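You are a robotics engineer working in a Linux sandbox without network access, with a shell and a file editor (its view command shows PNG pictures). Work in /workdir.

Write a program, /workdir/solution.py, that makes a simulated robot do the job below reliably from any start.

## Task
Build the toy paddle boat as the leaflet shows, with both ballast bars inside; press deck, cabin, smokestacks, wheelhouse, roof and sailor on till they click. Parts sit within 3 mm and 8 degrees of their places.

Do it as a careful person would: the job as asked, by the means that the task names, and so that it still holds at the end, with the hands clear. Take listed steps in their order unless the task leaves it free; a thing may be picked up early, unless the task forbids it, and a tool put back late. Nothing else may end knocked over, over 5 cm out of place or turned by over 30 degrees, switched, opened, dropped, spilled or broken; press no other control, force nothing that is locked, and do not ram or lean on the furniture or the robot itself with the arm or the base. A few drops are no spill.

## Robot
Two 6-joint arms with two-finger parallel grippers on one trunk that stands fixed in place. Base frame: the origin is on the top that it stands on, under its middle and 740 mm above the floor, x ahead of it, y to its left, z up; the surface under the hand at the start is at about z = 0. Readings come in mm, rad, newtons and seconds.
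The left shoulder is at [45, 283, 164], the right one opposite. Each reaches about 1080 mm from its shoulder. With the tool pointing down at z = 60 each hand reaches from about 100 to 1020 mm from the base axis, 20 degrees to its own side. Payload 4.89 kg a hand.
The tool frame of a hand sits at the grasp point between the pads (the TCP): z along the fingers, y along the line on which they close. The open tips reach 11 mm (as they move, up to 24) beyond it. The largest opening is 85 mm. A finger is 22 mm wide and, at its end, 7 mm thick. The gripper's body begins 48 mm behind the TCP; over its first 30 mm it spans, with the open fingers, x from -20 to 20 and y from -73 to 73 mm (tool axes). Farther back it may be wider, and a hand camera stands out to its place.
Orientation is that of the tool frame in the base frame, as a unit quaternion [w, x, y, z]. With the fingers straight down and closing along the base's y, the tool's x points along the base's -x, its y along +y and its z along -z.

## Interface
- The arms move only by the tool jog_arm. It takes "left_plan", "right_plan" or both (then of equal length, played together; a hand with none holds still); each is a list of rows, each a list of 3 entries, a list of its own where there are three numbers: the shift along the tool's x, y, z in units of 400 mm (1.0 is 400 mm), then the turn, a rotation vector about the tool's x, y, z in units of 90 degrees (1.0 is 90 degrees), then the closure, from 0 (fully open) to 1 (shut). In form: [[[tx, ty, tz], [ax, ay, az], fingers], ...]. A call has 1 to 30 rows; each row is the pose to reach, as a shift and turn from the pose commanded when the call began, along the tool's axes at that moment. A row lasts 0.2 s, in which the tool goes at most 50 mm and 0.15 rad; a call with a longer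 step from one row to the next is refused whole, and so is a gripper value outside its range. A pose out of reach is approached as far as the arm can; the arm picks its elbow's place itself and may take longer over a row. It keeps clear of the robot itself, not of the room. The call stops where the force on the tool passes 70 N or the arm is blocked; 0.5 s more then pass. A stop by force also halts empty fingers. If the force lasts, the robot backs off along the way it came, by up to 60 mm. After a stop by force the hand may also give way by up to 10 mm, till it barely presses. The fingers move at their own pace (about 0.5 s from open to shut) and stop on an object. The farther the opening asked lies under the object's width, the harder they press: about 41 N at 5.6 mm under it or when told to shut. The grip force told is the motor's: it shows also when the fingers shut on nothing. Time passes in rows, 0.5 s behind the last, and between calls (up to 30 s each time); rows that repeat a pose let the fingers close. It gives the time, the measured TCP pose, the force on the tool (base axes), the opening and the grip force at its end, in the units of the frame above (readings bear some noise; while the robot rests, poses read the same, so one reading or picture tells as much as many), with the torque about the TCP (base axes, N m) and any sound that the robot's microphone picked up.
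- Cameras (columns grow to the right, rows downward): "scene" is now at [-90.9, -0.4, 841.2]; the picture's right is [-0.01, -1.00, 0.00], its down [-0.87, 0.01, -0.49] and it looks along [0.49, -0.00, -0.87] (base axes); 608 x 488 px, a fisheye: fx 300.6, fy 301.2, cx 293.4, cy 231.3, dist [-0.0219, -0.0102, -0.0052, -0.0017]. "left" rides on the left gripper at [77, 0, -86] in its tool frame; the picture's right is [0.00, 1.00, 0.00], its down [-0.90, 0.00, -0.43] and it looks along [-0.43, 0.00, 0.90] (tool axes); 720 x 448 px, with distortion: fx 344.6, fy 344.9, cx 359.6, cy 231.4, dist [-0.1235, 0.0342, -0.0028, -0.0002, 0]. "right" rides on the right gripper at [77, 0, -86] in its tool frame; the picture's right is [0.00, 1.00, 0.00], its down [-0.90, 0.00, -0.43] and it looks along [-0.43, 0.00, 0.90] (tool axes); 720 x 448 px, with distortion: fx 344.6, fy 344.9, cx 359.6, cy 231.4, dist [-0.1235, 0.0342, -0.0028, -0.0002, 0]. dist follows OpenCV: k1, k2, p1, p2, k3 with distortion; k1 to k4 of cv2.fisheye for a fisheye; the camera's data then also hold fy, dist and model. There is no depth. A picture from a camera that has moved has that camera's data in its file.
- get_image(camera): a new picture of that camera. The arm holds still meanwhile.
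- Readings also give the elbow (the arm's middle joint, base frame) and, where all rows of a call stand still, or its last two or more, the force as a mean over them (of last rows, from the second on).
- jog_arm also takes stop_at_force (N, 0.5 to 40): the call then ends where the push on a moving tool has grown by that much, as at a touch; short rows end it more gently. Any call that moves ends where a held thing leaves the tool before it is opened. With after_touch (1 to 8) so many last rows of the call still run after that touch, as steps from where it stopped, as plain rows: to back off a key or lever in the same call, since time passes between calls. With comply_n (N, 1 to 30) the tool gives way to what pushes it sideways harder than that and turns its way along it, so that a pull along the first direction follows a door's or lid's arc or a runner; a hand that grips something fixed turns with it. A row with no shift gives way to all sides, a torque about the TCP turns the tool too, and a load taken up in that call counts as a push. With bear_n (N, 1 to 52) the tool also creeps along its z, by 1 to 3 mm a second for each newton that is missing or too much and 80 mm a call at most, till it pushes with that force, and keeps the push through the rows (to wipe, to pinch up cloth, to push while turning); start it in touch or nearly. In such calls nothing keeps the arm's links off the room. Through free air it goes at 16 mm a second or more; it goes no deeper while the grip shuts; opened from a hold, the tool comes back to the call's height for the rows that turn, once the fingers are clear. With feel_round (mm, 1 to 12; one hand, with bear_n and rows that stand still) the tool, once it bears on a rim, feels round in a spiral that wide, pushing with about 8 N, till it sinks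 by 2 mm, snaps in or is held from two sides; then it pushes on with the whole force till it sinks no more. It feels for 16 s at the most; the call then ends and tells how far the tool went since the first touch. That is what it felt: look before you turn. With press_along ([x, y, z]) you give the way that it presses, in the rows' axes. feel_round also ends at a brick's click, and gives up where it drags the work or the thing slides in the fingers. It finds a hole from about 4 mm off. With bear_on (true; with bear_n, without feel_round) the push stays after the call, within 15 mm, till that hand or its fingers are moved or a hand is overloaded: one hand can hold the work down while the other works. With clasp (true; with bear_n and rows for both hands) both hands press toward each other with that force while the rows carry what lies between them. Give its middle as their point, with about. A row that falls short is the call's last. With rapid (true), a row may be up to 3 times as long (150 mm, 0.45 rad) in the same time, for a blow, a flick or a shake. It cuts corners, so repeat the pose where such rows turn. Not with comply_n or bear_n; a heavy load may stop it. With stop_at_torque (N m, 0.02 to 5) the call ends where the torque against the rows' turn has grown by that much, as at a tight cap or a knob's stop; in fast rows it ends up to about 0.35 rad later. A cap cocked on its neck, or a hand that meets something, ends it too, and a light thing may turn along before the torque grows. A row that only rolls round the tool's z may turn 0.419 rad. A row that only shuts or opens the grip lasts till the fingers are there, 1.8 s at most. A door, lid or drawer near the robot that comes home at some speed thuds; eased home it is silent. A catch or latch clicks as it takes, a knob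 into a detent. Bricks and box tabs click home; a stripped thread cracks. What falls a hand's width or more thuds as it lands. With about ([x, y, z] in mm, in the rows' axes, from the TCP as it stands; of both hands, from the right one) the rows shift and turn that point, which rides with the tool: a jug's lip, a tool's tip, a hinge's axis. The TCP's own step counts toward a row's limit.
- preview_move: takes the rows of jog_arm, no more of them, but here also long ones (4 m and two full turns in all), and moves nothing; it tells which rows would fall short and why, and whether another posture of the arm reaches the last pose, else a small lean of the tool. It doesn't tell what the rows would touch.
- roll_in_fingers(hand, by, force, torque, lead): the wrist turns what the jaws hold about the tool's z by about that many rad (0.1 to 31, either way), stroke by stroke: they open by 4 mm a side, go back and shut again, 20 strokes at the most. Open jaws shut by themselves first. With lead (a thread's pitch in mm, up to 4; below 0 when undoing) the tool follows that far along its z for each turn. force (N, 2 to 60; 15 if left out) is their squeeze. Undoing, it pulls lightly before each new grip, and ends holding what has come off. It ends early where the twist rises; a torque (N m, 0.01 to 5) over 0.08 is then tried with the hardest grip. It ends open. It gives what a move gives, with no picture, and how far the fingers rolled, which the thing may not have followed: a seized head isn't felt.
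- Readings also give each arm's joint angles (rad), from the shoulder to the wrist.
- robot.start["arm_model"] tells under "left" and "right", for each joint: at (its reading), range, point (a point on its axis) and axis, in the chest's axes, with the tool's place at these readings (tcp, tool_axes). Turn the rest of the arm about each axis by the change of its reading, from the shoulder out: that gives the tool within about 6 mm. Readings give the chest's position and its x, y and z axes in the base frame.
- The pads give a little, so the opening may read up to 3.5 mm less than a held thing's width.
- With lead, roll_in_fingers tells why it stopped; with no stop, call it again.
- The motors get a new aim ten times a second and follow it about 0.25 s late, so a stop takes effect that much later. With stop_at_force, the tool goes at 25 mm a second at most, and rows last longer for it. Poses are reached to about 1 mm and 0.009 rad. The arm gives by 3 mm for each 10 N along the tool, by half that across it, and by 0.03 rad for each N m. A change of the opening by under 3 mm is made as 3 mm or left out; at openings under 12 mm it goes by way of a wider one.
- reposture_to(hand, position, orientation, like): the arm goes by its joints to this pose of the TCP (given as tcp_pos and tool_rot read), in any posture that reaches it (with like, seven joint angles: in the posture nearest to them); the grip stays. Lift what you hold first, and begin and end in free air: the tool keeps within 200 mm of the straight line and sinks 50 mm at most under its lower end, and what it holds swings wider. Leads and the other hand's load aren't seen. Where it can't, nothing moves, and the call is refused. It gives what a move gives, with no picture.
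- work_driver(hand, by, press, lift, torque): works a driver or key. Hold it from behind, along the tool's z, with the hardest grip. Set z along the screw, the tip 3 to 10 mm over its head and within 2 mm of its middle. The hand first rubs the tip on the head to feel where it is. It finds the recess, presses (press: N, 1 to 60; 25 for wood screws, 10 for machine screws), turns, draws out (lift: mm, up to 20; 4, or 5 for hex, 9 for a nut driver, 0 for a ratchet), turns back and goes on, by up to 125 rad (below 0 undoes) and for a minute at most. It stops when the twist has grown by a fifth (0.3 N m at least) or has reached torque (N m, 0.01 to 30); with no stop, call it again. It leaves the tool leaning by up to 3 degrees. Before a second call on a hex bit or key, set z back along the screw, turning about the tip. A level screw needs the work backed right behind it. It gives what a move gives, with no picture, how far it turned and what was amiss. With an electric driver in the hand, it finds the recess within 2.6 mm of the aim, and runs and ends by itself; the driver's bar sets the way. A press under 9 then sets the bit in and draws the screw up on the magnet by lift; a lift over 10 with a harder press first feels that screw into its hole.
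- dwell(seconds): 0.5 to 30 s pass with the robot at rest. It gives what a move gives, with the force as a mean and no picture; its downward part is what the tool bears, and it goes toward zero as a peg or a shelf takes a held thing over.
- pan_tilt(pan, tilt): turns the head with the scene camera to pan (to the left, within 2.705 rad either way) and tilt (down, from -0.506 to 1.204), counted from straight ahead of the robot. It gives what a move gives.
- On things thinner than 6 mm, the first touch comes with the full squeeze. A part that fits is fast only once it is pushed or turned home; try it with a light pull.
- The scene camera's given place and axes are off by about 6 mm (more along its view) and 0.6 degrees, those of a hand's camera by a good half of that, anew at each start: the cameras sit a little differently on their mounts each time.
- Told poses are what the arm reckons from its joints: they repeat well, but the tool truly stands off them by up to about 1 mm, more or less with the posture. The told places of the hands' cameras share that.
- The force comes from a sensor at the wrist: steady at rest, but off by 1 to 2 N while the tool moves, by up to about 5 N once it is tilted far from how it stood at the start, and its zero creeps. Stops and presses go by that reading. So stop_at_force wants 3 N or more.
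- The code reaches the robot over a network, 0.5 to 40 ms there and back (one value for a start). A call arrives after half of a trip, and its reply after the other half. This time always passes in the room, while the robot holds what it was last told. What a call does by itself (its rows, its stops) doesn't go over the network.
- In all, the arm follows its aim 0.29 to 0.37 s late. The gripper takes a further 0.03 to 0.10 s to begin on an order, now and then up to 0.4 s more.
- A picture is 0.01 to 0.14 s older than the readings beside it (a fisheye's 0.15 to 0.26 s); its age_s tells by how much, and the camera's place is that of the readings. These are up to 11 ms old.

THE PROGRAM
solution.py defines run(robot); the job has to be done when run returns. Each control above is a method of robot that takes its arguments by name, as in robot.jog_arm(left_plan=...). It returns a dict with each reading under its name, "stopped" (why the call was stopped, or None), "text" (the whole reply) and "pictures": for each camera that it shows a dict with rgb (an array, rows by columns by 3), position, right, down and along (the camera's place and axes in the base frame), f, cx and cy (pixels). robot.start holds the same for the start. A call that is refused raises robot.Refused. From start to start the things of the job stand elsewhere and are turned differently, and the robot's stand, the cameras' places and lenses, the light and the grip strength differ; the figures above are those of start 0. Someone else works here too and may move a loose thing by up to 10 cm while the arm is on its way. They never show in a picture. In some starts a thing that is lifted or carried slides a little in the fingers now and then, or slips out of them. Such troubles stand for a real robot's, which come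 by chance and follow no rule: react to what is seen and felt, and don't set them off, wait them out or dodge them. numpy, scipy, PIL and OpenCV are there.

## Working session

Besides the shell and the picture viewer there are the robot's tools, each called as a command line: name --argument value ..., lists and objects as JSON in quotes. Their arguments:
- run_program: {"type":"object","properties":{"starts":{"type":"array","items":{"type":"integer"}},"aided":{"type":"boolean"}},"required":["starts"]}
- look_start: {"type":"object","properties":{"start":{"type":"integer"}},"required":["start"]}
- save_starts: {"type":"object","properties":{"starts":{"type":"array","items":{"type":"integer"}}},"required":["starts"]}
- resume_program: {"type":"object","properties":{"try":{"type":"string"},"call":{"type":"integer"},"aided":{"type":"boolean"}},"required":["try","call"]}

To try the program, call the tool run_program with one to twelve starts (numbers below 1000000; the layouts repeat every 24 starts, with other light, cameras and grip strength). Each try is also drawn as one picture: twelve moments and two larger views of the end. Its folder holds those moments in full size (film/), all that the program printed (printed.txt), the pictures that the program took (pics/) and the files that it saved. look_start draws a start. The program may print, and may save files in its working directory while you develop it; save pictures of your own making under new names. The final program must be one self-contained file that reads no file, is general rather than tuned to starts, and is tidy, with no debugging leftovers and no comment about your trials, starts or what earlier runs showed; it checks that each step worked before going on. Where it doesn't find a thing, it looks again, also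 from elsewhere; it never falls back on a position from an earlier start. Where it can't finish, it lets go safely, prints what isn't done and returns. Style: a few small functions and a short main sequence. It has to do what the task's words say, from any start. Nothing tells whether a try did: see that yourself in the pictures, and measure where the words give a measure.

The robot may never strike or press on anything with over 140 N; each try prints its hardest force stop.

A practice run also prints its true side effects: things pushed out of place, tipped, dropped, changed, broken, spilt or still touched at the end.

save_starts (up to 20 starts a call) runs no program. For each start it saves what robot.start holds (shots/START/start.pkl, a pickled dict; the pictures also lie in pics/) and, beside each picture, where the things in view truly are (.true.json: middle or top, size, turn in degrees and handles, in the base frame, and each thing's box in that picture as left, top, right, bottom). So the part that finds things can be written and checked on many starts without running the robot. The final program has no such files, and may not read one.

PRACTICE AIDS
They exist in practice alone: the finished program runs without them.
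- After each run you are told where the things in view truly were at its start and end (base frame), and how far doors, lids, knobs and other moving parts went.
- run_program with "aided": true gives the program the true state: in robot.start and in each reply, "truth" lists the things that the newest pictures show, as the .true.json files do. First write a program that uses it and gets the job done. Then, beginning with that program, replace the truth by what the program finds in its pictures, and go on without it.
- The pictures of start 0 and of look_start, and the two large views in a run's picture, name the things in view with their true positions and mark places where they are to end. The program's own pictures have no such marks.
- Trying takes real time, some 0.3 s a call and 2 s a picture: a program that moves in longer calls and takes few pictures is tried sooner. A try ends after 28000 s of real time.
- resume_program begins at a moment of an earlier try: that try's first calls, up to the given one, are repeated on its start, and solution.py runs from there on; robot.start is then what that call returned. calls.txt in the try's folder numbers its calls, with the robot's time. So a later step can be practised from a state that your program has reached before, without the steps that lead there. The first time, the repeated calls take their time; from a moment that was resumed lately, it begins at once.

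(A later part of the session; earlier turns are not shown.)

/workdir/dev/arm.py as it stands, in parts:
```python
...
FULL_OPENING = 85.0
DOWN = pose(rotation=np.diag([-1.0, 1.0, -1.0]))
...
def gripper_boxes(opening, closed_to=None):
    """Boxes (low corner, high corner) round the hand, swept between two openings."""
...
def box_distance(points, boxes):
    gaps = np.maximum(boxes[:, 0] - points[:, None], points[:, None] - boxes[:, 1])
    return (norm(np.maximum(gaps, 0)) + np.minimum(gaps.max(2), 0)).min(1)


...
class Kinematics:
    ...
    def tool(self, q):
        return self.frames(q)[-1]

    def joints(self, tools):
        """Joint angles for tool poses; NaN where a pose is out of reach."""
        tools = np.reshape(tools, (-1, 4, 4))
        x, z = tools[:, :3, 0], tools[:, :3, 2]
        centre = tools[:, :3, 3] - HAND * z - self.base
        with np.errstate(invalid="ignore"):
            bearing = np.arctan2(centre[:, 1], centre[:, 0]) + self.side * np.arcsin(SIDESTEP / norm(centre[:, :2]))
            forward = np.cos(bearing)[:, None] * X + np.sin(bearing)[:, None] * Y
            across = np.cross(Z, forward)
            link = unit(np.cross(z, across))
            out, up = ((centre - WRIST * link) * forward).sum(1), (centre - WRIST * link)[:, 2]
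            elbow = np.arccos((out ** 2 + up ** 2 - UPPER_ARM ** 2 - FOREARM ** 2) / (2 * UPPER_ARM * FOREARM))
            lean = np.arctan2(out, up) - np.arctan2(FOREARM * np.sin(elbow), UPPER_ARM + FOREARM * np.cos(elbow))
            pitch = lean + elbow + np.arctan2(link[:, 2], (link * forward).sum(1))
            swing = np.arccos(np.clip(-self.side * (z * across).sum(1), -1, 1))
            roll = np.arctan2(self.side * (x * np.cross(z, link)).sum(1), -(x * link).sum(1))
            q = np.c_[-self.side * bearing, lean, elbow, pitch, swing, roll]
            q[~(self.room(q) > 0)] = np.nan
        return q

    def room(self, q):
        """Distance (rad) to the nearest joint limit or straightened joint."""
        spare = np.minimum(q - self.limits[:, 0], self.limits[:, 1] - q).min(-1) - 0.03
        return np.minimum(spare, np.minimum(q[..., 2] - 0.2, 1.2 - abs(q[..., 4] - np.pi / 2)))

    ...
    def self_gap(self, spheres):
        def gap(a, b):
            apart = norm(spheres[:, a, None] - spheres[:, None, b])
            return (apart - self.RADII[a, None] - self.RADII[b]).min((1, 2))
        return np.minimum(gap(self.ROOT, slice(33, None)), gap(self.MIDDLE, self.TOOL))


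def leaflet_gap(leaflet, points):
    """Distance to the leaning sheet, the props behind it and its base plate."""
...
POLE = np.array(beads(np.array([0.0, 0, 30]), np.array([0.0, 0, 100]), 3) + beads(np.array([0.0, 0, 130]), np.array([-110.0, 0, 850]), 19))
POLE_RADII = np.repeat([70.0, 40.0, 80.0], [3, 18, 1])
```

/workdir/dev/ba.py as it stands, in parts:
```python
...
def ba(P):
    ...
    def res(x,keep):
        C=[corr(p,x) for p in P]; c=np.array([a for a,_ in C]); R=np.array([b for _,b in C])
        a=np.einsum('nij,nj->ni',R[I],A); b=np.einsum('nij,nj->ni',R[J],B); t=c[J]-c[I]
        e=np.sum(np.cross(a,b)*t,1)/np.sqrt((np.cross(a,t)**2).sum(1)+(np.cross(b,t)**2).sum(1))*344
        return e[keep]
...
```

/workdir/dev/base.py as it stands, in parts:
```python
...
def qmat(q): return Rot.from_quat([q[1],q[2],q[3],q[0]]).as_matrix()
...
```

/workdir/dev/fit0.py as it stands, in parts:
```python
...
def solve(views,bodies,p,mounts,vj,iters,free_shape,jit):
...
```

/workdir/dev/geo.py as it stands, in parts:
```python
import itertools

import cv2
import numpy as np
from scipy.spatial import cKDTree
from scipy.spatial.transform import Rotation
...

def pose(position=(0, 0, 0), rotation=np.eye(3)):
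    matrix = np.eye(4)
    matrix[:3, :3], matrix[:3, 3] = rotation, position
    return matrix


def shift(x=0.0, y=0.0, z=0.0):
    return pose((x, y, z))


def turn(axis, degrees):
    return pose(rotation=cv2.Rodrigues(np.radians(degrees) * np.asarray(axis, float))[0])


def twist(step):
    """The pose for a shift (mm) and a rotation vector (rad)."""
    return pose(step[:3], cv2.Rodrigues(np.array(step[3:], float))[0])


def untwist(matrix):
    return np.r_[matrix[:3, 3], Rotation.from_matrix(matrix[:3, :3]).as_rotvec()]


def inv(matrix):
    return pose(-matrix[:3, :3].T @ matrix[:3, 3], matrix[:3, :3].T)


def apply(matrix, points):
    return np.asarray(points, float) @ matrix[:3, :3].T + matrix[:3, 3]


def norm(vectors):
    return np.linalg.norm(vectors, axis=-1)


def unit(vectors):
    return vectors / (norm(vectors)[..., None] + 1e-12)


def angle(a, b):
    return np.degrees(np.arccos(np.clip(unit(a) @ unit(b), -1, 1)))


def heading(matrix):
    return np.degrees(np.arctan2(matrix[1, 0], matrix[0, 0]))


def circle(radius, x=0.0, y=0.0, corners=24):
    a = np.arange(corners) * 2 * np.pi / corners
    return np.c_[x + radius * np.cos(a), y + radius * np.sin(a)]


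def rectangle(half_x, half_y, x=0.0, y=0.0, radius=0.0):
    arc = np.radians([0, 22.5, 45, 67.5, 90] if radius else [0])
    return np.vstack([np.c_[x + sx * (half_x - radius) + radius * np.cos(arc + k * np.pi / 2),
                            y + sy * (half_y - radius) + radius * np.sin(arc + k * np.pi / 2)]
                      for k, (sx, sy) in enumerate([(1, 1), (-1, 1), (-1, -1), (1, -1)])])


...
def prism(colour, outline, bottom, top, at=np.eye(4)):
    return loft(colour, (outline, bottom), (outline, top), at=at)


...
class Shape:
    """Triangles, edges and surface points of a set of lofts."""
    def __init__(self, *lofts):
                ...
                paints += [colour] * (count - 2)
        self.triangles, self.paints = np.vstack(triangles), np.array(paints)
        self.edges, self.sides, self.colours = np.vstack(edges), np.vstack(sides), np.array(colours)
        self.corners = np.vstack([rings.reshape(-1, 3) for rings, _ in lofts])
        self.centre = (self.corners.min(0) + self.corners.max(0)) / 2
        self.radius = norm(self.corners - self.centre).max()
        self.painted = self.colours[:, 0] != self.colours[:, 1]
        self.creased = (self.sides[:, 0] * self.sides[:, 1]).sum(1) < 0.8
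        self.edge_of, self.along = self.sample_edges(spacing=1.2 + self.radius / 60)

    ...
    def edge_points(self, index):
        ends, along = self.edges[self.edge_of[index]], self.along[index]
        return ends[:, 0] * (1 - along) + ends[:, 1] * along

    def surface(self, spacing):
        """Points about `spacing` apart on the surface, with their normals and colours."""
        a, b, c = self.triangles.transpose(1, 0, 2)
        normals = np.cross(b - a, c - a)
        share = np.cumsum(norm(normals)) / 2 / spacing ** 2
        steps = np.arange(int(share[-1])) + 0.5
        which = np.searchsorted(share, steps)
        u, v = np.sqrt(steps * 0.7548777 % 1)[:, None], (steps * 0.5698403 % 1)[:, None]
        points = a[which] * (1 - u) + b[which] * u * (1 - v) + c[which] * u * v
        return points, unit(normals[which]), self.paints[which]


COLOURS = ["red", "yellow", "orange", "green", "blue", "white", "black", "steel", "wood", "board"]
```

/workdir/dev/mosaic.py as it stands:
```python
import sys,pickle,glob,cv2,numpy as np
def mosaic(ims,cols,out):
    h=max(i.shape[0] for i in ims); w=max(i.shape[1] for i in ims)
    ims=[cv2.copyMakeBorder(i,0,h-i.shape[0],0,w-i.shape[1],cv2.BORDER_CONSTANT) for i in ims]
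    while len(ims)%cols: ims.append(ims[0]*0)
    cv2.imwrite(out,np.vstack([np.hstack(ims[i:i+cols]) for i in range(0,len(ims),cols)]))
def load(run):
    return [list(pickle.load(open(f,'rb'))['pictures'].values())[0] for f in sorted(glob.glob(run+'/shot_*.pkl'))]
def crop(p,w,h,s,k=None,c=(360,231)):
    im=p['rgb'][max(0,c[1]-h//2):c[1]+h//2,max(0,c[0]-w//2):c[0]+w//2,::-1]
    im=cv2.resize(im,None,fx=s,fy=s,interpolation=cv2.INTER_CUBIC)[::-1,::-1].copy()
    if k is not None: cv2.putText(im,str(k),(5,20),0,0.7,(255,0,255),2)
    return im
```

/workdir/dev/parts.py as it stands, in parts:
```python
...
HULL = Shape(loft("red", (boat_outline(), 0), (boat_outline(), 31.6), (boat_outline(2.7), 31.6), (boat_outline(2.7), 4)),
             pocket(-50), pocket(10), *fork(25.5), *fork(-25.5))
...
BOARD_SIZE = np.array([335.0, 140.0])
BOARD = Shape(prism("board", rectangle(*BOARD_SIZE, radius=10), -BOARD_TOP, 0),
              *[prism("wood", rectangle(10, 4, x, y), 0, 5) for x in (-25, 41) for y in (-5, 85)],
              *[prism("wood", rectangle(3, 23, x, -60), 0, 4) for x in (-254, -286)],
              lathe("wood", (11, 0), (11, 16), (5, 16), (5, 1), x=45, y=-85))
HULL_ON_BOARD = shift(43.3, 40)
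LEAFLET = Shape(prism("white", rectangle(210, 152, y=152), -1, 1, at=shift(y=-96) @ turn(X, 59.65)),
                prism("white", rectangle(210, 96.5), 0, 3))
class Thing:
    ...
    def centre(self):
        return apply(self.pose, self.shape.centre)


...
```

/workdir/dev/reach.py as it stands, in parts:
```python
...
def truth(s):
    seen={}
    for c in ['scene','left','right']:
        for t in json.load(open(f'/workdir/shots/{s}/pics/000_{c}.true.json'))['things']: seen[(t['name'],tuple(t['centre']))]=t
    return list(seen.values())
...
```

View /workdir/v/a.png

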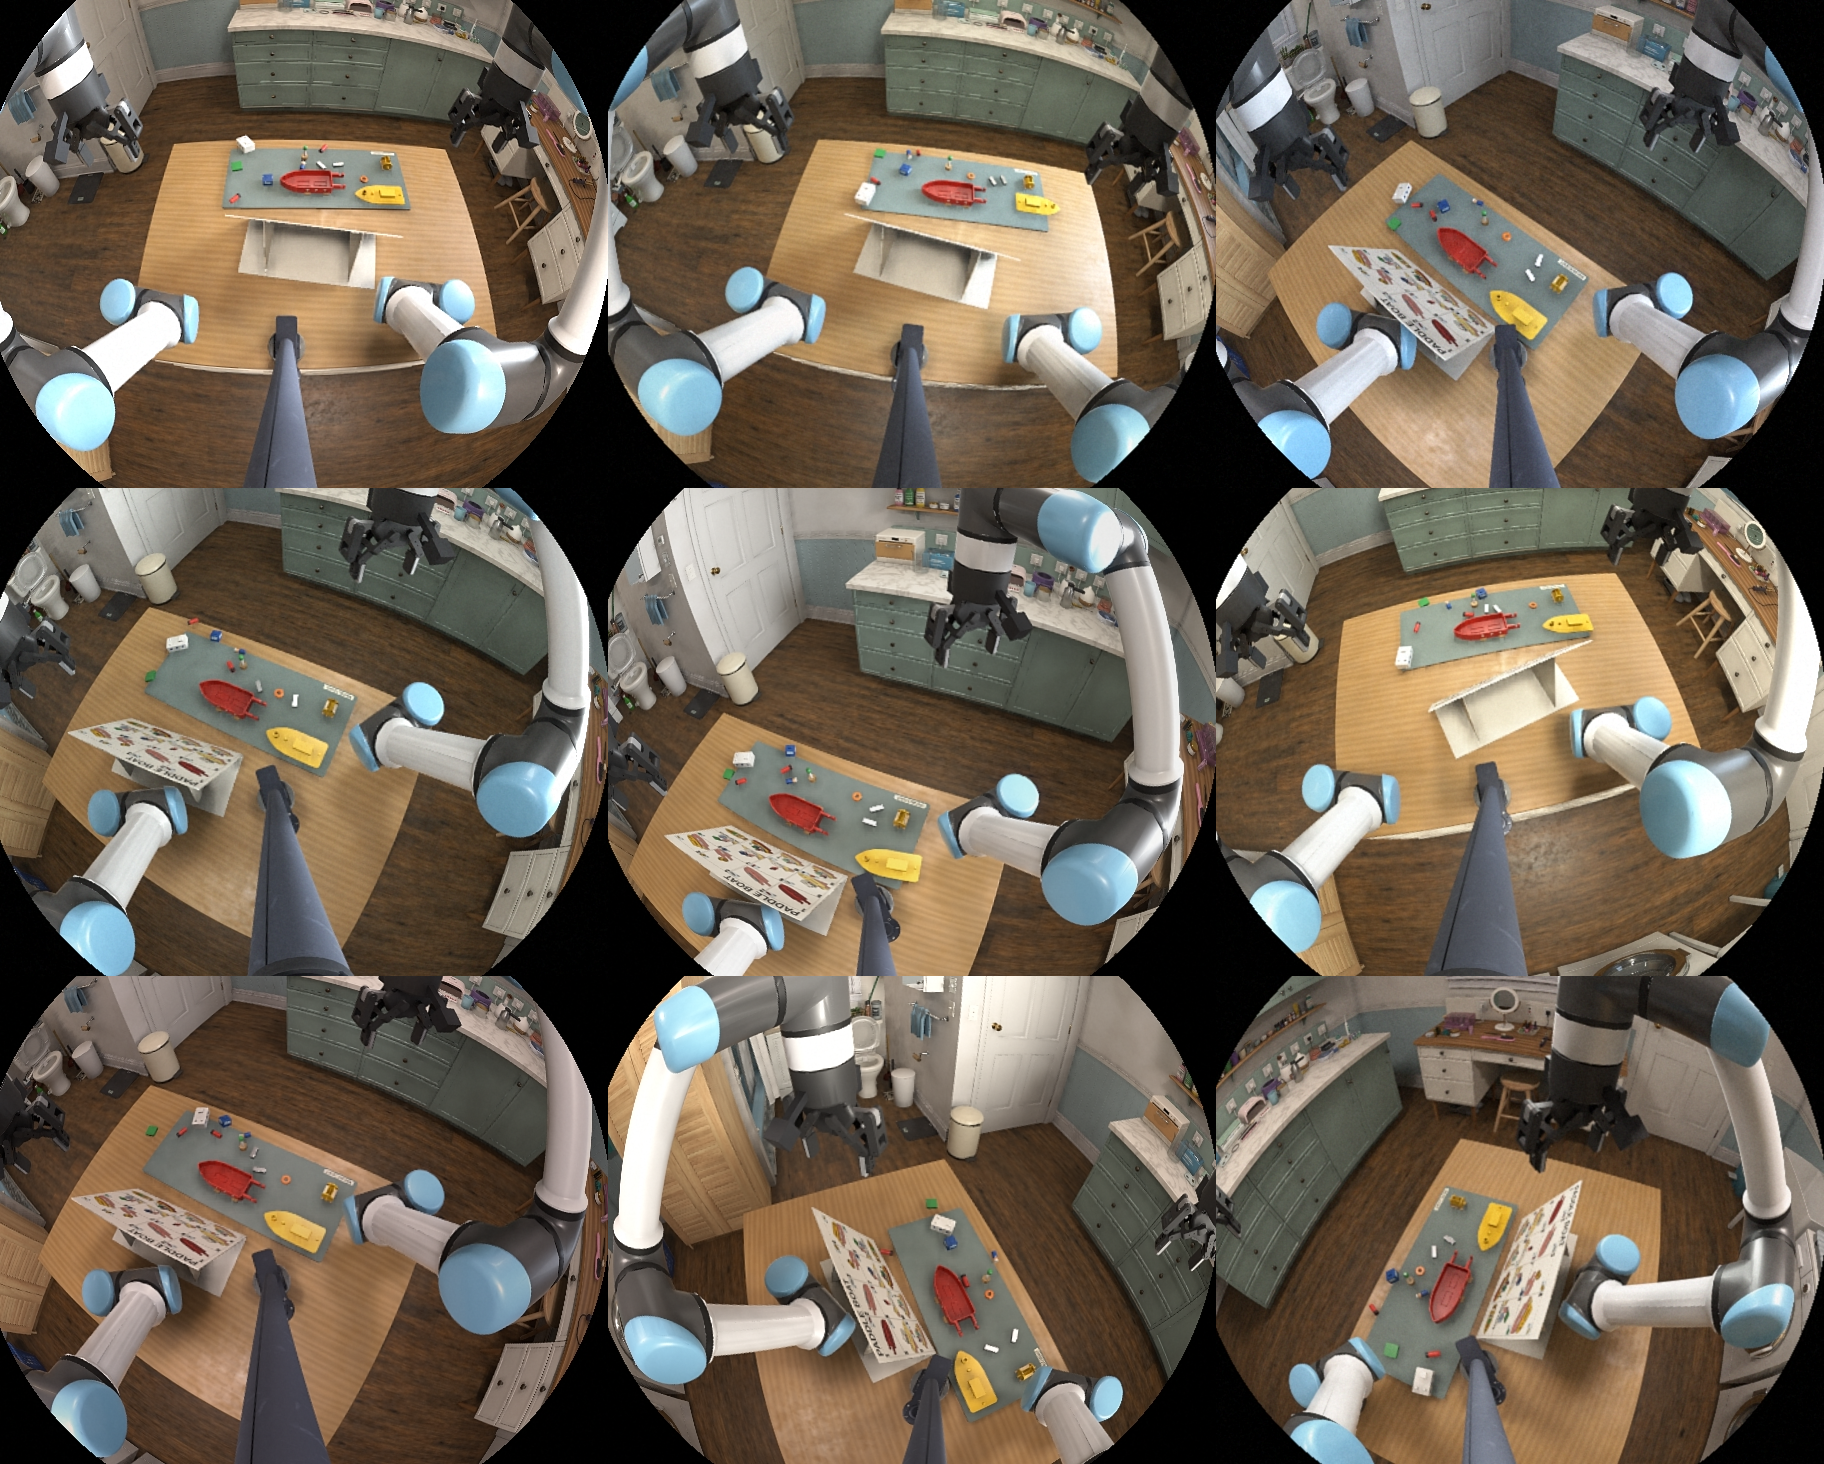

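```bash
cd /workdir/dev; cat > vision.py <<'EOF'
from parts import *
from arm import *

# ---------------------------------------------------------------- pictures

BOARD_COLOUR = np.array([112.0, 126.0, 123.0])
HUES = {"red": (0, 14), "yellow": (50, 12), "orange": (26, 12), "green": (128, 28), "blue": (222, 20), "wood": (30, 14)}


def ramp(values, low, high):
    return np.clip((values - low) / (high - low), 0, 1)


class Camera:
    """How a camera sits on its mount, as a correction to the pose that it is told with."""

    def __init__(self, spread):
        self.correction, self.spread = np.zeros(6), np.repeat(spread, 3)


class View:
    def __init__(self, picture, camera, hand=np.empty((0, 3, 3))):
        left, _, right = np.linalg.svd(np.array([picture["right"], picture["down"], picture["along"]]).T)
        self.told, self.camera, self.hand = pose(picture["position"], left @ right), camera, hand
        self.focal, self.middle = np.array([picture["f"], picture["fy"]]), np.array([picture["cx"], picture["cy"]])
        self.lens, self.fisheye = picture["dist"], picture["model"] == "fisheye"
        self.image = cv2.GaussianBlur(np.float32(picture["rgb"]), (0, 0), 0.6)
        self.tint(BOARD_COLOUR)

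    @property
    def pose(self):
        return self.told @ twist(self.camera.correction)

    def project(self, points):
        local = apply(inv(self.pose), points)
        flat = local[..., :2] / np.maximum(local[..., 2:], 1)
        square = (flat ** 2).sum(-1, keepdims=True) + 1e-12
        if self.fisheye:
            theta = np.arctan(np.sqrt(square))
            flat = flat / np.sqrt(square) * theta * np.polyval([*self.lens[::-1], 1], theta ** 2)
        else:
            k1, k2, p1, p2, k3 = self.lens
            radial = np.polyval([k3, k2, k1, 1], np.minimum(square, 2.5))
            flat = flat * (radial + 2 * (flat @ [p2, p1])[..., None]) + square * [p2, p1]
        return flat * self.focal + self.middle

    def inside(self, pixels):
        return ((pixels > 4) & (pixels < np.array(self.image.shape[1::-1]) - 5)).all(-1)

    def unobstructed(self, pixels):
        """In the picture and clear of the open fingers."""
        across, down = np.moveaxis((pixels - self.middle) / self.focal, -1, 0)
        return self.inside(pixels) & (self.fisheye | (down < 0.1) | ((abs(across) < 0.26) & (down < 0.49)))

    def balance(self, board):
        """Take the board's colour for the measure of light and colour cast."""
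        pixels = self.project(apply(board.pose, grid(*BOARD_SIZE, 10)))
        seen = sample(self.image, pixels[self.unobstructed(pixels)])
        seen = seen[np.ptp(seen, axis=1) < 0.3 * seen.max(1)]
        if len(seen) > 10:
            self.tint(np.median(seen, 0))

    def tint(self, board_colour):
        """Rate how much each pixel looks like each of COLOURS."""
        gain = BOARD_COLOUR / board_colour
        balanced = np.where(self.image.min(2, keepdims=True) > 245, gain.mean(), gain) * self.image
        hue, saturation, value = cv2.split(cv2.cvtColor(np.float32(balanced), cv2.COLOR_RGB2HSV))
        rates = {name: ramp(abs((hue - centre + 180) % 360 - 180), 1.6 * width, 0.8 * width)
                 * ramp(saturation, 0.15, 0.35) * ramp(value, 15, 35) for name, (centre, width) in HUES.items()}
        grey = ramp(saturation, 0.35, 0.2)
        rates["board"] = ramp(norm(balanced / (balanced.sum(2, keepdims=True) + 1) - BOARD_COLOUR / BOARD_COLOUR.sum()), 0.035, 0.015)
        rates["white"] = grey * np.maximum(ramp(value, 145, 185), (1 - rates["board"]) * ramp(value, 80, 120))
        rates["black"] = ramp(value, 90, 60)
        rates["steel"] = grey
        self.rates = np.stack([rates[name] for name in COLOURS]).astype(np.float32)

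    def rate(self, colours, pixels):
        columns, rows = np.clip(np.rint(pixels), 0, np.array(self.image.shape[1::-1]) - 1).astype(int).T
        return self.rates[colours, rows, columns]


def grid(half_x, half_y, spacing):
    x, y = np.meshgrid(np.arange(-half_x, half_x + 0.1, spacing), np.arange(-half_y, half_y + 0.1, spacing))
    return np.stack([x, y, 0 * x], -1)


def sample(image, pixels):
    flat = np.resize(np.float32(pixels), (np.size(pixels) // 2048 + 1, 1024, 2))
    values = cv2.remap(image, flat, None, cv2.INTER_CUBIC, borderMode=cv2.BORDER_REPLICATE)
    return values.reshape(-1, 3)[:np.size(pixels) // 2].reshape(*np.shape(pixels)[:-1], 3)


def contrast(difference):
    """The size of a colour difference, in which a mere change of brightness counts half."""
    return norm(difference - 0.5 * difference.mean(-1, keepdims=True))


# ---------------------------------------------------------------- fitting shapes to pictures

def hidden(eye, points, triangles):
    a, b, c = np.float32(triangles - eye).transpose(1, 0, 2)
    normals = np.cross(b - a, c - a)
    depth = (normals * a).sum(1)
    a, b, c, normals, depth = (values[depth < 0] for values in (a, b, c, normals, depth))
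    rays = np.float32(points - eye - 0.8 * unit(points - eye))
    within = (rays @ np.cross(a, b).T < 0) & (rays @ np.cross(b, c).T < 0) & (rays @ np.cross(c, a).T < 0)
    return (within & (rays @ normals.T < depth)).any(1)


def in_sight(view, thing, points, scenery):
    """Which of a thing's points neither the hand, the thing itself nor the scenery hides."""
    eye = view.pose[:3, 3]
    triangles = [view.hand, apply(thing.pose, thing.shape.triangles)]
    for other in scenery:
        if other is not thing and other.pose is not None:
            cones = sum(np.degrees(np.arcsin(min(1, t.shape.radius / norm(t.centre() - eye)))) for t in (thing, other))
            if angle(thing.centre() - eye, other.centre() - eye) < cones:
                triangles.append(apply(other.pose, other.shape.triangles))
    return view.inside(view.project(points)) & ~hidden(eye, points, np.vstack(triangles))


def trace(view, thing, scenery, reach):
    """Match a thing's visible edges to the picture's, up to `reach` pixels away.

    Gives the edge points, how far each lies from its match (px), how that changes with the point's place,
    how strong the match is and whether the point is on the outline.
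    """
    shape = thing.shape
    facing = ((apply(inv(thing.pose), view.pose[:3, 3]) - shape.edges[:, :1]) * shape.sides).sum(2) > 0
    outline = (facing[:, 0] != facing[:, 1]) | (facing.all(1) & shape.painted)
    index = np.flatnonzero((outline | (facing.all(1) & shape.creased))[shape.edge_of])
    index = index[in_sight(view, thing, apply(thing.pose, shape.edge_points[index]), scenery)]
    points, ends = apply(thing.pose, shape.edge_points[index]), apply(thing.pose, shape.edges[shape.edge_of[index]])
    pixels = view.project(points)
    gradient = (view.project(points[:, None] + 0.01 * np.eye(3)) - pixels[:, None]) / 0.01
    along = unit(np.einsum("ni,nij->nj", ends[:, 1] - ends[:, 0], gradient))
    across = along @ [[0, 1], [-1, 0]]
    steps = np.arange(-reach - 1, reach + 1.01, 0.25)
    profile = sum(sample(view.image, (pixels + k * along)[:, None] + steps[:, None] * across[:, None]) for k in (-1, 0, 1)) / 3
    slope = contrast(profile[:, 4:] - profile[:, :-4])
    before, peak, after, steps = slope[:, :-2], slope[:, 1:-1], slope[:, 2:], steps[3:-3]
    height = peak * ((peak >= after) & (peak > before))
    best = np.arange(len(index)), np.argmax(height * np.exp(-0.5 * (steps / reach) ** 2), 1)
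    misses = steps[best[1]] + np.clip((before - after)[best] / (8 * (before - 2 * peak + after)[best] - 1e-6), -0.125, 0.125)
    return points, misses, np.einsum("nij,nj->ni", gradient, across), ramp(height[best], 3, 18), outline[shape.edge_of[index]]


class Body:
    """Things that a fit moves as one, about the axes of `frame`, by about `spread` (mm and rad)."""

    def __init__(self, things, spread, frame=None):
        self.things, self.spread, self.correction = things, np.array(spread), np.zeros(6)
        self.frame = pose(things[0].centre()) if frame is None else frame
        self.relative = [inv(self.frame) @ thing.pose for thing in things]

    @property
    def pose(self):
        return self.frame @ twist(self.correction)

    def update(self):
        for thing, relative in zip(self.things, self.relative):
            thing.pose = self.pose @ relative


def leverage(frame, points, gradients):
    local = gradients @ frame[:3, :3]
    return np.c_[local, np.cross(apply(inv(frame), points), local)]


def fit(bodies, views, scenery, reaches=(5, 4, 3, 2, 1.5, 1.5), cameras=()):
    """Move bodies, and the cameras on their mounts, till the edges match those in the views."""
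    unknowns = [*bodies, *cameras]
    stiffness = 1 / np.concatenate([unknown.spread for unknown in unknowns]) ** 2
    for reach in reaches:
        normal = np.diag(stiffness)
        pull = -stiffness * np.concatenate([unknown.correction for unknown in unknowns])
        for body, view in itertools.product(bodies, views):
            traces = [trace(view, thing, scenery, reach) for thing in body.things]
            points, misses, gradients, strength, outline = map(np.concatenate, zip(*traces))
            weights = strength * np.where(outline, 1, 0.5) / (1 + (misses / (0.3 * reach)) ** 2)
            weights *= min(1, 60 / (weights.sum() + 1)) / 0.35 ** 2
            rows = np.zeros((len(points), len(unknowns), 6))
            rows[:, unknowns.index(body)] = leverage(body.pose, points, gradients)
            if view.camera in cameras:
                rows[:, unknowns.index(view.camera)] = -leverage(view.pose, points, gradients)
            rows = rows.reshape(len(points), len(pull))
            normal += rows.T @ (rows * weights[:, None])
            pull += rows.T @ (weights * misses)
        for unknown, step in zip(unknowns, np.linalg.solve(normal, pull).reshape(-1, 6)):
            unknown.correction += step
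        for body in bodies:
            body.update()


def evidence(thing, views, scenery):
    """The shares of a thing's visible edges and surface that the views bear out, and how much of it they show."""
    edges, paint, shown = [np.zeros(2)], [np.zeros(2)], 0
    points, normals, colours = thing.shape.skin
    points, normals = apply(thing.pose, points), normals @ thing.pose[:3, :3].T
    for view in views:
        _, misses, _, strength, outline = trace(view, thing, scenery, 2)
        weights = np.where(outline, 1, 0.5)
        edges.append([weights @ (strength * ramp(abs(misses), 1.6, 0.6)), weights.sum()])
        front = (unit(view.pose[:3, 3] - points) * normals).sum(1) > 0.25
        seen = np.flatnonzero(front)[in_sight(view, thing, points[front], scenery)]
        paint.append([view.rate(colours[seen], view.project(points[seen])).sum(), len(seen)])
        shown = max(shown, len(seen) / max(1, front.sum()))
    return *(good / max(count, 10) for good, count in (np.sum(edges, 0), np.sum(paint, 0))), shown


def likeness(shape, poses, views, blur):
    """A quick rating of many poses by the contrast across the outline, taken `blur` mm to each side."""
    points, sides = shape.edge_points, shape.sides[shape.edge_of]
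    total, count = np.zeros(len(poses)), np.zeros(len(poses))
    for view in views:
        eyes = np.einsum("pji,pj->pi", poses[:, :3, :3], view.pose[:3, 3] - poses[:, :3, 3])
        facing = np.tensordot(eyes, sides, (1, 2)) > (sides * points[:, None]).sum(2)
        which, index = np.nonzero(facing[..., 0] != facing[..., 1])
        edges = shape.edges[shape.edge_of[index]]
        outward = unit(np.cross(edges[:, 1] - edges[:, 0], points[index] - eyes[which]))
        outward *= blur * np.sign((outward * sides[index].sum(1)).sum(1))[:, None]
        inner, outer = (view.project(np.einsum("nij,nj->ni", poses[which, :3, :3], points[index] + way) + poses[which, :3, 3])
                        for way in (-outward, outward))
        colours = shape.colours[shape.edge_of[index], facing[which, index, 1].astype(int)]
        step = ramp(contrast(sample(view.image, inner) - sample(view.image, outer)), 4, 40)
        rating = view.rate(colours, inner) * (0.2 + step) - 0.2 * view.rate(colours, outer)
        seen = view.unobstructed(outer)
        total += np.bincount(which, rating * seen, len(poses))
        count += np.bincount(which, 0.1 + 0.9 * seen, len(poses))
    return total / np.maximum(count, 1)
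EOF
python3 - <<'EOF'
import re
s=open('/workdir/dev/geo.py').read()
old=s[s.index("        self.edge_of, self.along = self.sample_edges"):s.index("    def surface(self")]
new='''        self.edge_of, self.edge_points = self.sample_edges(spacing=1.2 + self.radius / 40)
        self.skin = self.surface(spacing=1 + self.radius / 20)

    def sample_edges(self, spacing):
        lengths = norm(self.edges[:, 1] - self.edges[:, 0])
        counts = np.maximum(1, np.round(lengths / spacing)).astype(int)
        along = np.concatenate([(np.arange(n) + 0.5) / n for n in counts])[:, None]
        edge_of = np.repeat(np.arange(len(counts)), counts)
        return edge_of, self.edges[edge_of, 0] * (1 - along) + self.edges[edge_of, 1] * along

'''
s=s.replace(old,new)
open('/workdir/dev/geo.py','w').write(s)
EOF
cat > show.py <<'EOF'
from vision import *
from mosaic import mosaic
np.set_printoptions(precision=2, suppress=True, linewidth=160)
def overlay(v,things,k=2,scenery=None,centre=None,size=None):
    im=cv2.resize(np.uint8(np.clip(v.image[:,:,::-1],0,255)),None,fx=k,fy=k,interpolation=cv2.INTER_CUBIC)
    for t in things:
        if t.pose is None: continue
        p,_,_,_,o=trace(v,t,things if scenery is None else scenery,2)
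        for u,s in zip(v.project(p),o): cv2.circle(im,tuple(np.round(((u+.5)*k-.5)*16).astype(int)),10,(255,255,0) if s else (255,0,255),-1,cv2.LINE_AA,4)
    if centre is not None:
        c=(v.project(np.array(centre,float))*k); im=cv2.getRectSubPix(im,size,(float(c[0]),float(c[1])))
    return im
EOF
cat > t_scene.py <<'EOF'
from show import *
import pickle,time,json,glob
from reach import truth
def poses(centre,half,spacing,yaws,rest=np.eye(4)):
    return np.array([centre@pose(p)@turn(Z,a)@rest for p in grid(*half,spacing).reshape(-1,3) for a in yaws])
ims=[]
srcs=[(int(f.split('start')[1].split('/')[0]),list(pickle.load(open(f,'rb'))['pictures'].values())[0]) for f in sorted(glob.glob('/workdir/runs/010_*/shot_000*'))]
srcs+=[(s,pickle.load(open(f'/workdir/shots/{s}/start.pkl','rb'))['pictures']['scene']) for s in range(24)]
for s,p in srcs:
    t0=time.time()
    v=View(p,Camera((6,.01)))
    g=grid(600,700,5)+[450,0,25]; px=v.project(g)
    m=v.rate(0,px.reshape(-1,2)).reshape(g.shape[:2])*v.inside(px); m=cv2.GaussianBlur(np.float32(m),(0,0),7)
    c=g.reshape(-1,3)[m.argmax()]
    P=poses(shift(c[0],c[1],9),(18,18),9,range(0,360,8),shift(5))
    sc=likeness(HULL,P,[v],6)
    hull=Thing('hull',HULL,P[sc.argmax()]); flat=(30,30,.01,1e-4,1e-4,.2)
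    fit([Body([hull],flat)],[v],[],(3,2,2,1.5))
    board=Thing('board',BOARD,hull.pose@inv(HULL_ON_BOARD)); v.balance(board)
    fit([Body([hull,board],flat)],[v],[hull],(4,3,2,1.5))
    P=poses(board.pose@shift(0,310,-9),(165,90),15,range(-28,29,4))
    sc2=likeness(LEAFLET,P,[v],10); leaf=Thing('leaf',LEAFLET,P[sc2.argmax()])
    fit([Body([leaf],flat)],[v],[],(5,4,3,2,1.5))
    T=truth(s); h=[t for t in T if 'hull' in t['name']][0]; l=[t for t in T if 'leaflet' in t['name']]
    print(s,'%.1fs'%(time.time()-t0),(apply(hull.pose,(-21.3,0,0))[:2]-h['centre'][:2]).round(),round(heading(hull.pose)-h['yaw'],1),np.array(evidence(hull,[v],[])),np.array(evidence(board,[v],[hull,leaf])),'leaf',[((leaf.pose[:2,3]-t['centre'][:2]).round(),round(heading(leaf.pose)-t['yaw'])) for t in l],np.array(evidence(leaf,[v],[])))
    ims.append(overlay(v,[hull,board,leaf],2,centre=(350,50,50),size=(600,500)))
mosaic(ims[:12],3,'/workdir/v/a.png')
EOF
python3 t_scene.py
```

```text
0 2.5s [ 8. 20.] -0.5 [0.75 0.97 0.84] [0.73 0.69 0.88] leaf [] [0.82 0.79 0.98]
1 2.2s [7. 6.] -0.1 [0.71 0.97 0.84] [0.76 0.73 0.89] leaf [(array([8., 3.]), 0)] [0.69 0.72 0.97]
10 2.2s [-0.  7.] -0.8 [0.72 0.96 0.84] [0.79 0.7  0.88] leaf [(array([-0.,  7.]), 0)] [0.88 0.77 0.94]
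12 2.1s [ 2. -2.] 0.2 [0.48 1.   0.9 ] [0.62 0.77 0.9 ] leaf [(array([-0., -2.]), 0)] [0.8 0.8 0.7]
2 2.2s [-4. -9.] 0.5 [0.47 0.99 0.86] [0.57 0.73 0.9 ] leaf [(array([ -1., -11.]), 1)] [0.83 0.79 0.68]
22 2.0s [5. 8.] -0.2 [0.59 0.99 0.89] [0.62 0.74 0.9 ] leaf [(array([5., 5.]), 0)] [0.86 0.86 0.7 ]
4 2.0s [-13.  -3.] 1.3 [0.49 0.96 0.87] [0.34 0.74 0.9 ] leaf [(array([-7., -8.]), 1)] [0.64 0.77 0.74]
5 2.0s [ 9. 11.] 0.7 [0.5  1.   0.85] [0.71 0.82 0.9 ] leaf [(array([3., 9.]), 1)] [0.83 0.82 0.68]
6 1.9s [-9. 13.] -0.6 [0.72 0.94 0.84] [0.65 0.7  0.88] leaf [(array([-1., 12.]), 0)] [0.9  0.84 0.88]
7 2.8s [10.  8.] 0.1 [0.49 0.99 0.87] [0.67 0.77 0.9 ] leaf [(array([9., 7.]), 0)] [0.85 0.79 0.73]
8 2.9s [ 3. -4.] -1.0 [0.48 0.98 0.86] [0.68 0.77 0.9 ] leaf [(array([ 3., -7.]), 0)] [0.92 0.76 0.7 ]
9 2.7s [4. 5.] 0.2 [0.52 0.98 0.86] [0.66 0.77 0.9 ] leaf [(array([4., 4.]), 0)] [0.81 0.8  0.69]
0 2.8s [ 8. 21.] -0.5 [0.75 0.97 0.84] [0.69 0.69 0.88] leaf [] [0.82 0.73 0.98]
1 2.7s [7. 6.] -0.0 [0.71 0.97 0.84] [0.78 0.73 0.89] leaf [(array([7., 3.]), -1)] [0.77 0.69 0.97]
2 2.8s [-4. -9.] 0.6 [0.49 0.99 0.86] [0.53 0.73 0.9 ] leaf [(array([ -1., -11.]), 1)] [0.82 0.81 0.68]
3 2.8s [-17.  -6.] -0.5 [0.77 0.94 0.84] [0.79 0.7  0.89] leaf [(array([-13.,  -5.]), 0)] [0.78 0.51 0.95]
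4 2.4s [-13.  -3.] 1.1 [0.45 0.96 0.87] [0.37 0.74 0.9 ] leaf [(array([-8., -7.]), 1)] [0.6  0.84 0.74]
5 2.7s [ 9. 11.] 0.8 [0.51 1.   0.85] [0.69 0.8  0.9 ] leaf [(array([3., 8.]), 1)] [0.84 0.84 0.68]
6 2.8s [-9. 14.] -0.4 [0.73 0.94 0.84] [0.65 0.71 0.88] leaf [(array([-1., 12.]), 0)] [0.89 0.7  0.88]
7 2.4s [10.  8.] 0.1 [0.48 0.99 0.87] [0.61 0.77 0.9 ] leaf [(array([9., 7.]), 0)] [0.81 0.85 0.73]
8 2.5s [ 1. -5.] 0.1 [0.49 0.99 0.86] [0.69 0.78 0.9 ] leaf [(array([ 3., -8.]), 0)] [0.87 0.84 0.7 ]
9 2.7s [4. 5.] 0.2 [0.52 0.98 0.86] [0.61 0.76 0.9 ] leaf [(array([4., 5.]), 0)] [0.76 0.79 0.69]
10 2.8s [-0.  7.] -0.8 [0.71 0.96 0.84] [0.78 0.7  0.88] leaf [(array([-0.,  7.]), 0)] [0.83 0.56 0.93]
11 2.4s [-22.   3.] 0.2 [0.76 0.92 0.85] [0.68 0.69 0.89] leaf [(array([-13.,   1.]), 0)] [0.77 0.6  0.84]
12 2.7s [ 2. -2.] 0.2 [0.47 1.   0.9 ] [0.61 0.76 0.9 ] leaf [(array([-0., -2.]), 0)] [0.81 0.81 0.7 ]
13 2.6s [ 2. -1.] 0.3 [0.53 0.97 0.87] [0.71 0.74 0.9 ] leaf [(array([ 4., -3.]), 1)] [0.89 0.81 0.69]
14 2.7s [ 4. -1.] -0.4 [0.76 0.98 0.83] [0.79 0.73 0.88] leaf [(array([ 6., -3.]), 0)] [0.72 0.62 0.98]
15 3.0s [17.  4.] 0.2 [0.72 0.97 0.84] [0.72 0.72 0.89] leaf [(array([15.,  2.]), 1)] [0.71 0.55 0.98]
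16 2.6s [11.  9.] -1.5 [0.37 0.96 0.87] [0.52 0.72 0.9 ] leaf [(array([10.,  4.]), 0)] [0.84 0.79 0.74]
17 2.6s [11. -3.] -0.4 [0.76 0.97 0.84] [0.82 0.69 0.89] leaf [(array([14., -3.]), 0)] [0.94 0.68 0.89]
18 3.0s [31. -2.] -0.1 [0.67 0.98 0.83] [0.49 0.73 0.88] leaf [(array([24., -2.]), 1)] [0.66 0.7  0.98]
19 3.0s [ 8. -1.] 0.5 [0.74 0.94 0.84] [0.77 0.72 0.89] leaf [(array([10., -4.]), 0)] [0.86 0.53 0.87]
20 2.8s [ 3. -3.] 0.6 [0.49 0.97 0.87] [0.6  0.78 0.9 ] leaf [(array([ 6., -3.]), 0)] [0.81 0.85 0.69]
21 2.6s [-3.  8.] 0.1 [0.52 0.98 0.87] [0.81 0.76 0.9 ] leaf [(array([-2.,  7.]), 0)] [0.86 0.82 0.66]
22 2.7s [5. 8.] -0.2 [0.57 0.99 0.89] [0.62 0.73 0.9 ] leaf [(array([5., 7.]), 1)] [0.79 0.8  0.7 ]
23 2.9s [10. 21.] 0.0 [0.7  0.97 0.84] [0.72 0.72 0.89] leaf [(array([ 7., 18.]), 0)] [0.84 0.79 0.93]
```

```bash
cd /workdir/dev; python3 -c "
from show import *
import pickle
from base import qmat
o=[]
for s in range(24):
    d=pickle.load(open(f'/workdir/shots/{s}/start.pkl','rb'))
    for h in ('left','right'):
        v=View(d['pictures'][h],Camera((1,1))); m=inv(pose(d[h+'_tcp_pos'],qmat(d[h+'_tool_rot'])))@v.told
        o.append(np.r_[m[:3,3],m[:3,2],m[:3,0],v.focal,v.middle,v.lens])
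o=np.array(o); print(o.min(0)); print(o.max(0))
"
cat > motion.py <<'EOF'
from vision import *

# ---------------------------------------------------------------- moving an arm


class Setback(Exception):
    """A step did not work out."""


def between(start, end, fractions):
    step = untwist(inv(start) @ end)
    return np.array([start @ twist(step * fraction) for fraction in fractions])


class Arm(Kinematics):
    def __init__(self, cell, name, side):
        start = cell.robot.start
        model = start["arm_model"][name]
        super().__init__(side, np.add(model["point"][0], start["chest position"]), np.delete(model["range"], 2, 0))
        self.cell, self.name, self.opening = cell, name, FULL_OPENING
        self.camera, self.calibrated = Camera((3, 0.008)), False
        self.lens = inv(self.pose()) @ View(start["pictures"][name], self.camera).told
        self.load = self.grip = self.berth = None

    def read(self, key):
        return np.array(self.cell.reading[f"{self.name}_{key}"])

    def pose(self):
        return pose(self.read("tcp_pos"), Rotation.from_quat(np.roll(self.read("tool_rot"), -1)).as_matrix())

    def angles(self):
        return np.delete(self.read("joint angles"), 2)

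    def boxes(self):
        """Boxes round the hand and what it holds."""
        if not self.load:
            return gripper_boxes(self.opening)
        corners = apply(self.grip, self.load.shape.corners)
        return np.concatenate([gripper_boxes(self.read("grip_width")), [[corners.min(0), corners.max(0)]]])

    def play(self, tools, **options):
        """Run through the tool poses; tells why the robot stopped, if it did."""
        for first in range(0, len(tools), 30):
            steps = [untwist(inv(self.pose()) @ tool) for tool in tools[first:first + 30]]
            rows = [[list(step[:3] / 400), list(step[3:] * 2 / np.pi), 1 - self.opening / FULL_OPENING] for step in steps]
            try:
                self.cell.reading = self.cell.robot.jog_arm(**{f"{self.name}_plan": rows}, **options)
            except self.cell.robot.Refused as refusal:
                raise Setback(f"a move was refused: {refusal}") from refusal
            if self.load:
                self.load.pose = self.pose() @ self.grip
            if self.cell.reading["stopped"]:
                break
        return self.cell.reading["stopped"]

    def reach(self, tools):
        stopped = self.play(tools)
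        if stopped or norm(self.pose()[:3, 3] - tools[-1][:3, 3]) > 6:
            raise Setback(f"the {self.name} arm fell short: {stopped or 'out of reach'}")

    def line(self, goal, stride):
        step = untwist(inv(self.pose()) @ goal)
        count = int(max(norm(step[:3]) / stride, norm(step[3:]) / 0.1)) + 1
        return between(self.pose(), goal, np.arange(1, count + 1) / count)

    def move(self, goal, stride=20):
        self.reach(self.line(goal, stride))

    def feel(self, goal, stride=2, force=4):
        """Move gently toward the goal; tells whether a touch ended the move."""
        return bool(self.play(self.line(goal, stride), stop_at_force=force))

    def set_fingers(self, opening):
        self.opening = float(np.clip(opening, 0, FULL_OPENING))
        self.play([self.pose()])

    def fold(self):
        """Raise the forearm, then lean back, which takes the arm away from whatever stands on the table."""
        swivel, lean, *_, roll = self.angles()
        for lean, forearm in ((lean, max(0.9, lean + 0.5)), (-0.55, 0.75)):
            goal = np.array([swivel, lean, forearm - lean, forearm, np.pi / 2, roll])
            self.reach(self.tool(np.linspace(self.angles(), goal, int(abs(goal - self.angles()).max() / 0.05) + 2)[1:]))
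        self.berth = self.pose()

    def leg(self, start, end):
        """Joint angles along a straight line between two postures."""
        a, b = self.tool([start, end])
        count = int(max(norm(a[:3, 3] - b[:3, 3]) / 30, abs(end - start).max() / 0.08)) + 1
        while True:
            share = np.linspace(0, 1, count + 1)
            tools = a + (b - a) * share[:, None, None]
            tools[:, :3, 2] = unit(tools[:, :3, 2])
            q = self.joints(tools, roll=start[5] + (end[5] - start[5]) * share)
            if count > 150 or not abs(np.diff(q, axis=0)).sum(1).max() > 0.2 and largest_turn(self.tool(q)) < 0.13:
                return q
            count += count // 3 + 1

    def routes(self, goal):
        """Ways to the goal, the lowest and most direct first, each as the postures at its corners."""
        start = self.pose()

        def raised(tool, level):
            return self.joints(shift(z=max(0, level - tool[2, 3])) @ tool)[0]

        first, last = self.angles(), self.joints(goal)[0]
        for level in (0, 70, 85, 100, 120, 145, 180, 230, 300, 380):
            yield [first, raised(start, level), raised(goal, level), last]
        for _ in range(150):
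            level = self.cell.random.uniform(80, 450)
            middle = (start[:3, 3] + goal[:3, 3]) / 2 + self.cell.random.normal(0, 130, 3)
            via = self.joints(pose([*middle[:2], level]) @ DOWN, roll=(first[5] + last[5]) / 2)[0]
            yield [first, raised(start, min(level, 150)), via, raised(goal, min(level, 150)), last]

    def travel(self, goal):
        """Go to a pose by a way that is clear of everything known."""
        space = Space(self.cell, self, without=[self.load])
        least = min(0, np.nanmin(space.arm_gap(np.array([self.angles(), self.joints(goal)[0]]))) - 2)
        for corners in self.routes(goal):
            if np.isnan(corners).any():
                continue
            legs = [self.leg(a, b) for a, b in zip(corners, corners[1:])]
            if all(len(q) < 150 and (space.arm_gap(q) > least).all() for q in legs) and \
                    all(space.passable(self.tool(q), self.boxes()) for q in legs[1:-1]):
                for q in legs:
                    if abs(q[-1] - q[0]).max() > 0.006:
                        self.reach(self.tool(q[1:]))
                return self.move(goal) if norm(self.pose()[:3, 3] - goal[:3, 3]) > 2 else None
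        raise Setback(f"the {self.name} arm has no clear way")

    def picture(self):
        hand = [prism("black", rectangle(*(high - low)[:2] / 2, *(high + low)[:2] / 2), low[2], high[2], at=self.pose())
                for low, high in gripper_boxes(self.read("grip_width")) + [[-0.5], [0.5]]]
        view = View(self.cell.robot.get_image(camera=self.name)["pictures"][self.name], self.camera, Shape(*hand).triangles)
        view.balance(self.cell.board)
        return view


def largest_turn(tools):
    cosines = (np.einsum("nij,nij->n", tools[1:, :3, :3], tools[:-1, :3, :3]) - 1) / 2
    return np.arccos(np.clip(cosines, -1, 1)).max()


class Space:
    """Clearances of one arm and its hand from all that is known to stand around."""

    def __init__(self, cell, arm, without=()):
        self.cell, self.arm = cell, arm
        things = [thing for thing in cell.scenery() if thing not in (cell.leaflet, *without)]
        self.points = np.vstack([apply(thing.pose, thing.shape.cloud) for thing in things])
        self.tree = cKDTree(self.points[::4])
        other = next(other for other in cell.arms if other is not arm)
        resting = other.spheres(other.joints(other.berth))[0]
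        self.fixed, self.fixed_radii = np.vstack([POLE, resting]), np.r_[POLE_RADII, other.RADII + 15]

    def arm_gap(self, q):
        """Room to spare round the arm in each posture; NaN where there is no posture."""
        gaps, known = np.full(len(q), np.nan), ~np.isnan(q).any(1)
        if known.any():
            spheres, radii, outer = self.arm.spheres(q[known]), self.arm.RADII, slice(22, 44)
            gaps[known] = np.min([
                (leaflet_gap(self.cell.leaflet.pose, spheres) - radii).min(1) - self.cell.leaflet_margin,
                (norm(spheres[:, :, None] - self.fixed) - self.fixed_radii - radii[:, None]).min((1, 2)),
                (self.tree.query(spheres[:, outer], distance_upper_bound=120)[0] - radii[outer]).min(1) - 10,
                (spheres[:, outer, 2] - radii[outer]).min(1) - 25,
                self.arm.self_gap(spheres)], 0)
        return gaps

    def floor_gap(self, tools, boxes):
        corners = box_corners(boxes) @ tools[:, :3, :3].transpose(0, 2, 1) + tools[:, None, :3, 3]
        return (corners[..., 2] - self.cell.floor(corners, overhang=4)).min(1)

    def hand_gap(self, tool, boxes, enough=10):
        """The hand's distance from the things on the table, up to `enough`."""
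        local = apply(inv(tool), self.points)
        local = local[((local > boxes[:, 0].min(0) - enough) & (local < boxes[:, 1].max(0) + enough)).all(1)]
        return box_distance(local, boxes).min(initial=enough)

    def passable(self, tools, boxes):
        corners = box_corners(boxes) @ tools[:, :3, :3].transpose(0, 2, 1) + tools[:, None, :3, 3]
        return (corners[..., 2].min() > 52 and leaflet_gap(self.cell.leaflet.pose, corners).min() > 8
                and all(self.hand_gap(tool, boxes) >= 10 for tool in tools))

    def strain(self, tools, way=(np.eye(4),)):
        """The cost of each tool pose for the arm, infinite if it can't also be held after each shift of `way`."""
        q = self.arm.joints(tools)
        gaps = np.min([self.arm_gap(self.arm.joints(step @ tools)) for step in way], 0)
        with np.errstate(invalid="ignore"):
            cost = (10 * ramp(gaps, 30, 0) + 10 * ramp(self.arm.room(q), 0.3, 0) + abs(q - self.arm.angles()).max(1)
                    + self.cell.random.uniform(0, 1e-3 + self.cell.restlessness, len(q)))
            return np.where(gaps > 0, cost, np.inf)


def box_corners(boxes):
    return np.vstack([boxes[:, pick, [0, 1, 2]] for pick in itertools.product((0, 1), repeat=3)])
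EOF
python3 - <<'EOF'
s=open('/workdir/dev/arm.py').read()
s=s.replace('''    def joints(self, tools):
        """Joint angles for tool poses; NaN where a pose is out of reach."""''','''    def joints(self, tools, roll=None):
        """Joint angles for tool poses, or for their places and z axes with the wrist at `roll`; NaN if out of reach."""''')
s=s.replace('''            roll = np.arctan2(self.side * (x * np.cross(z, link)).sum(1), -(x * link).sum(1))
            q = np.c_[-self.side * bearing, lean, elbow, pitch, swing, roll]''','''            if roll is None:
                roll = np.arctan2(self.side * (x * np.cross(z, link)).sum(1), -(x * link).sum(1))
            q = np.c_[-self.side * bearing, lean, elbow, pitch, swing, roll + 0 * swing]''')
open('/workdir/dev/arm.py','w').write(s)
s=open('/workdir/dev/geo.py').read()
s=s.replace("from scipy.spatial import","from functools import cached_property\nfrom scipy.spatial import") if False else s
s=s.replace("import itertools\n","import itertools\nfrom functools import cached_property\n")
s=s.replace('''        self.edge_of, self.edge_points = self.sample_edges(spacing=1.2 + self.radius / 40)
        self.skin = self.surface(spacing=1 + self.radius / 20)
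''','''        self.edge_of, self.edge_points = self.sample_edges(spacing=1.2 + self.radius / 40)

    @cached_property
    def skin(self):
        return self.surface(spacing=1 + self.radius / 20)

    @cached_property
    def cloud(self):
        """Points that stand for the shape as an obstacle, without the plate of the board."""
        points, _, colours = self.surface(spacing=3.5)
        corners = self.triangles[self.paints != COLOURS.index("board")].reshape(-1, 3)
        return np.vstack([points[colours != COLOURS.index("board")], np.unique(corners.round(), axis=0)])
''')
open('/workdir/dev/geo.py','w').write(s)
EOF
```

```text
[ 76.2   -0.45 -87.6   -0.43  -0.     0.9   -0.     1.    -0.   344.6  344.9  359.6  231.4   -0.12   0.03  -0.    -0.     0.  ]
[ 77.37   0.65 -86.    -0.43   0.     0.9    0.     1.     0.   344.6  344.9  359.6  231.4   -0.12   0.03  -0.    -0.     0.  ]
```

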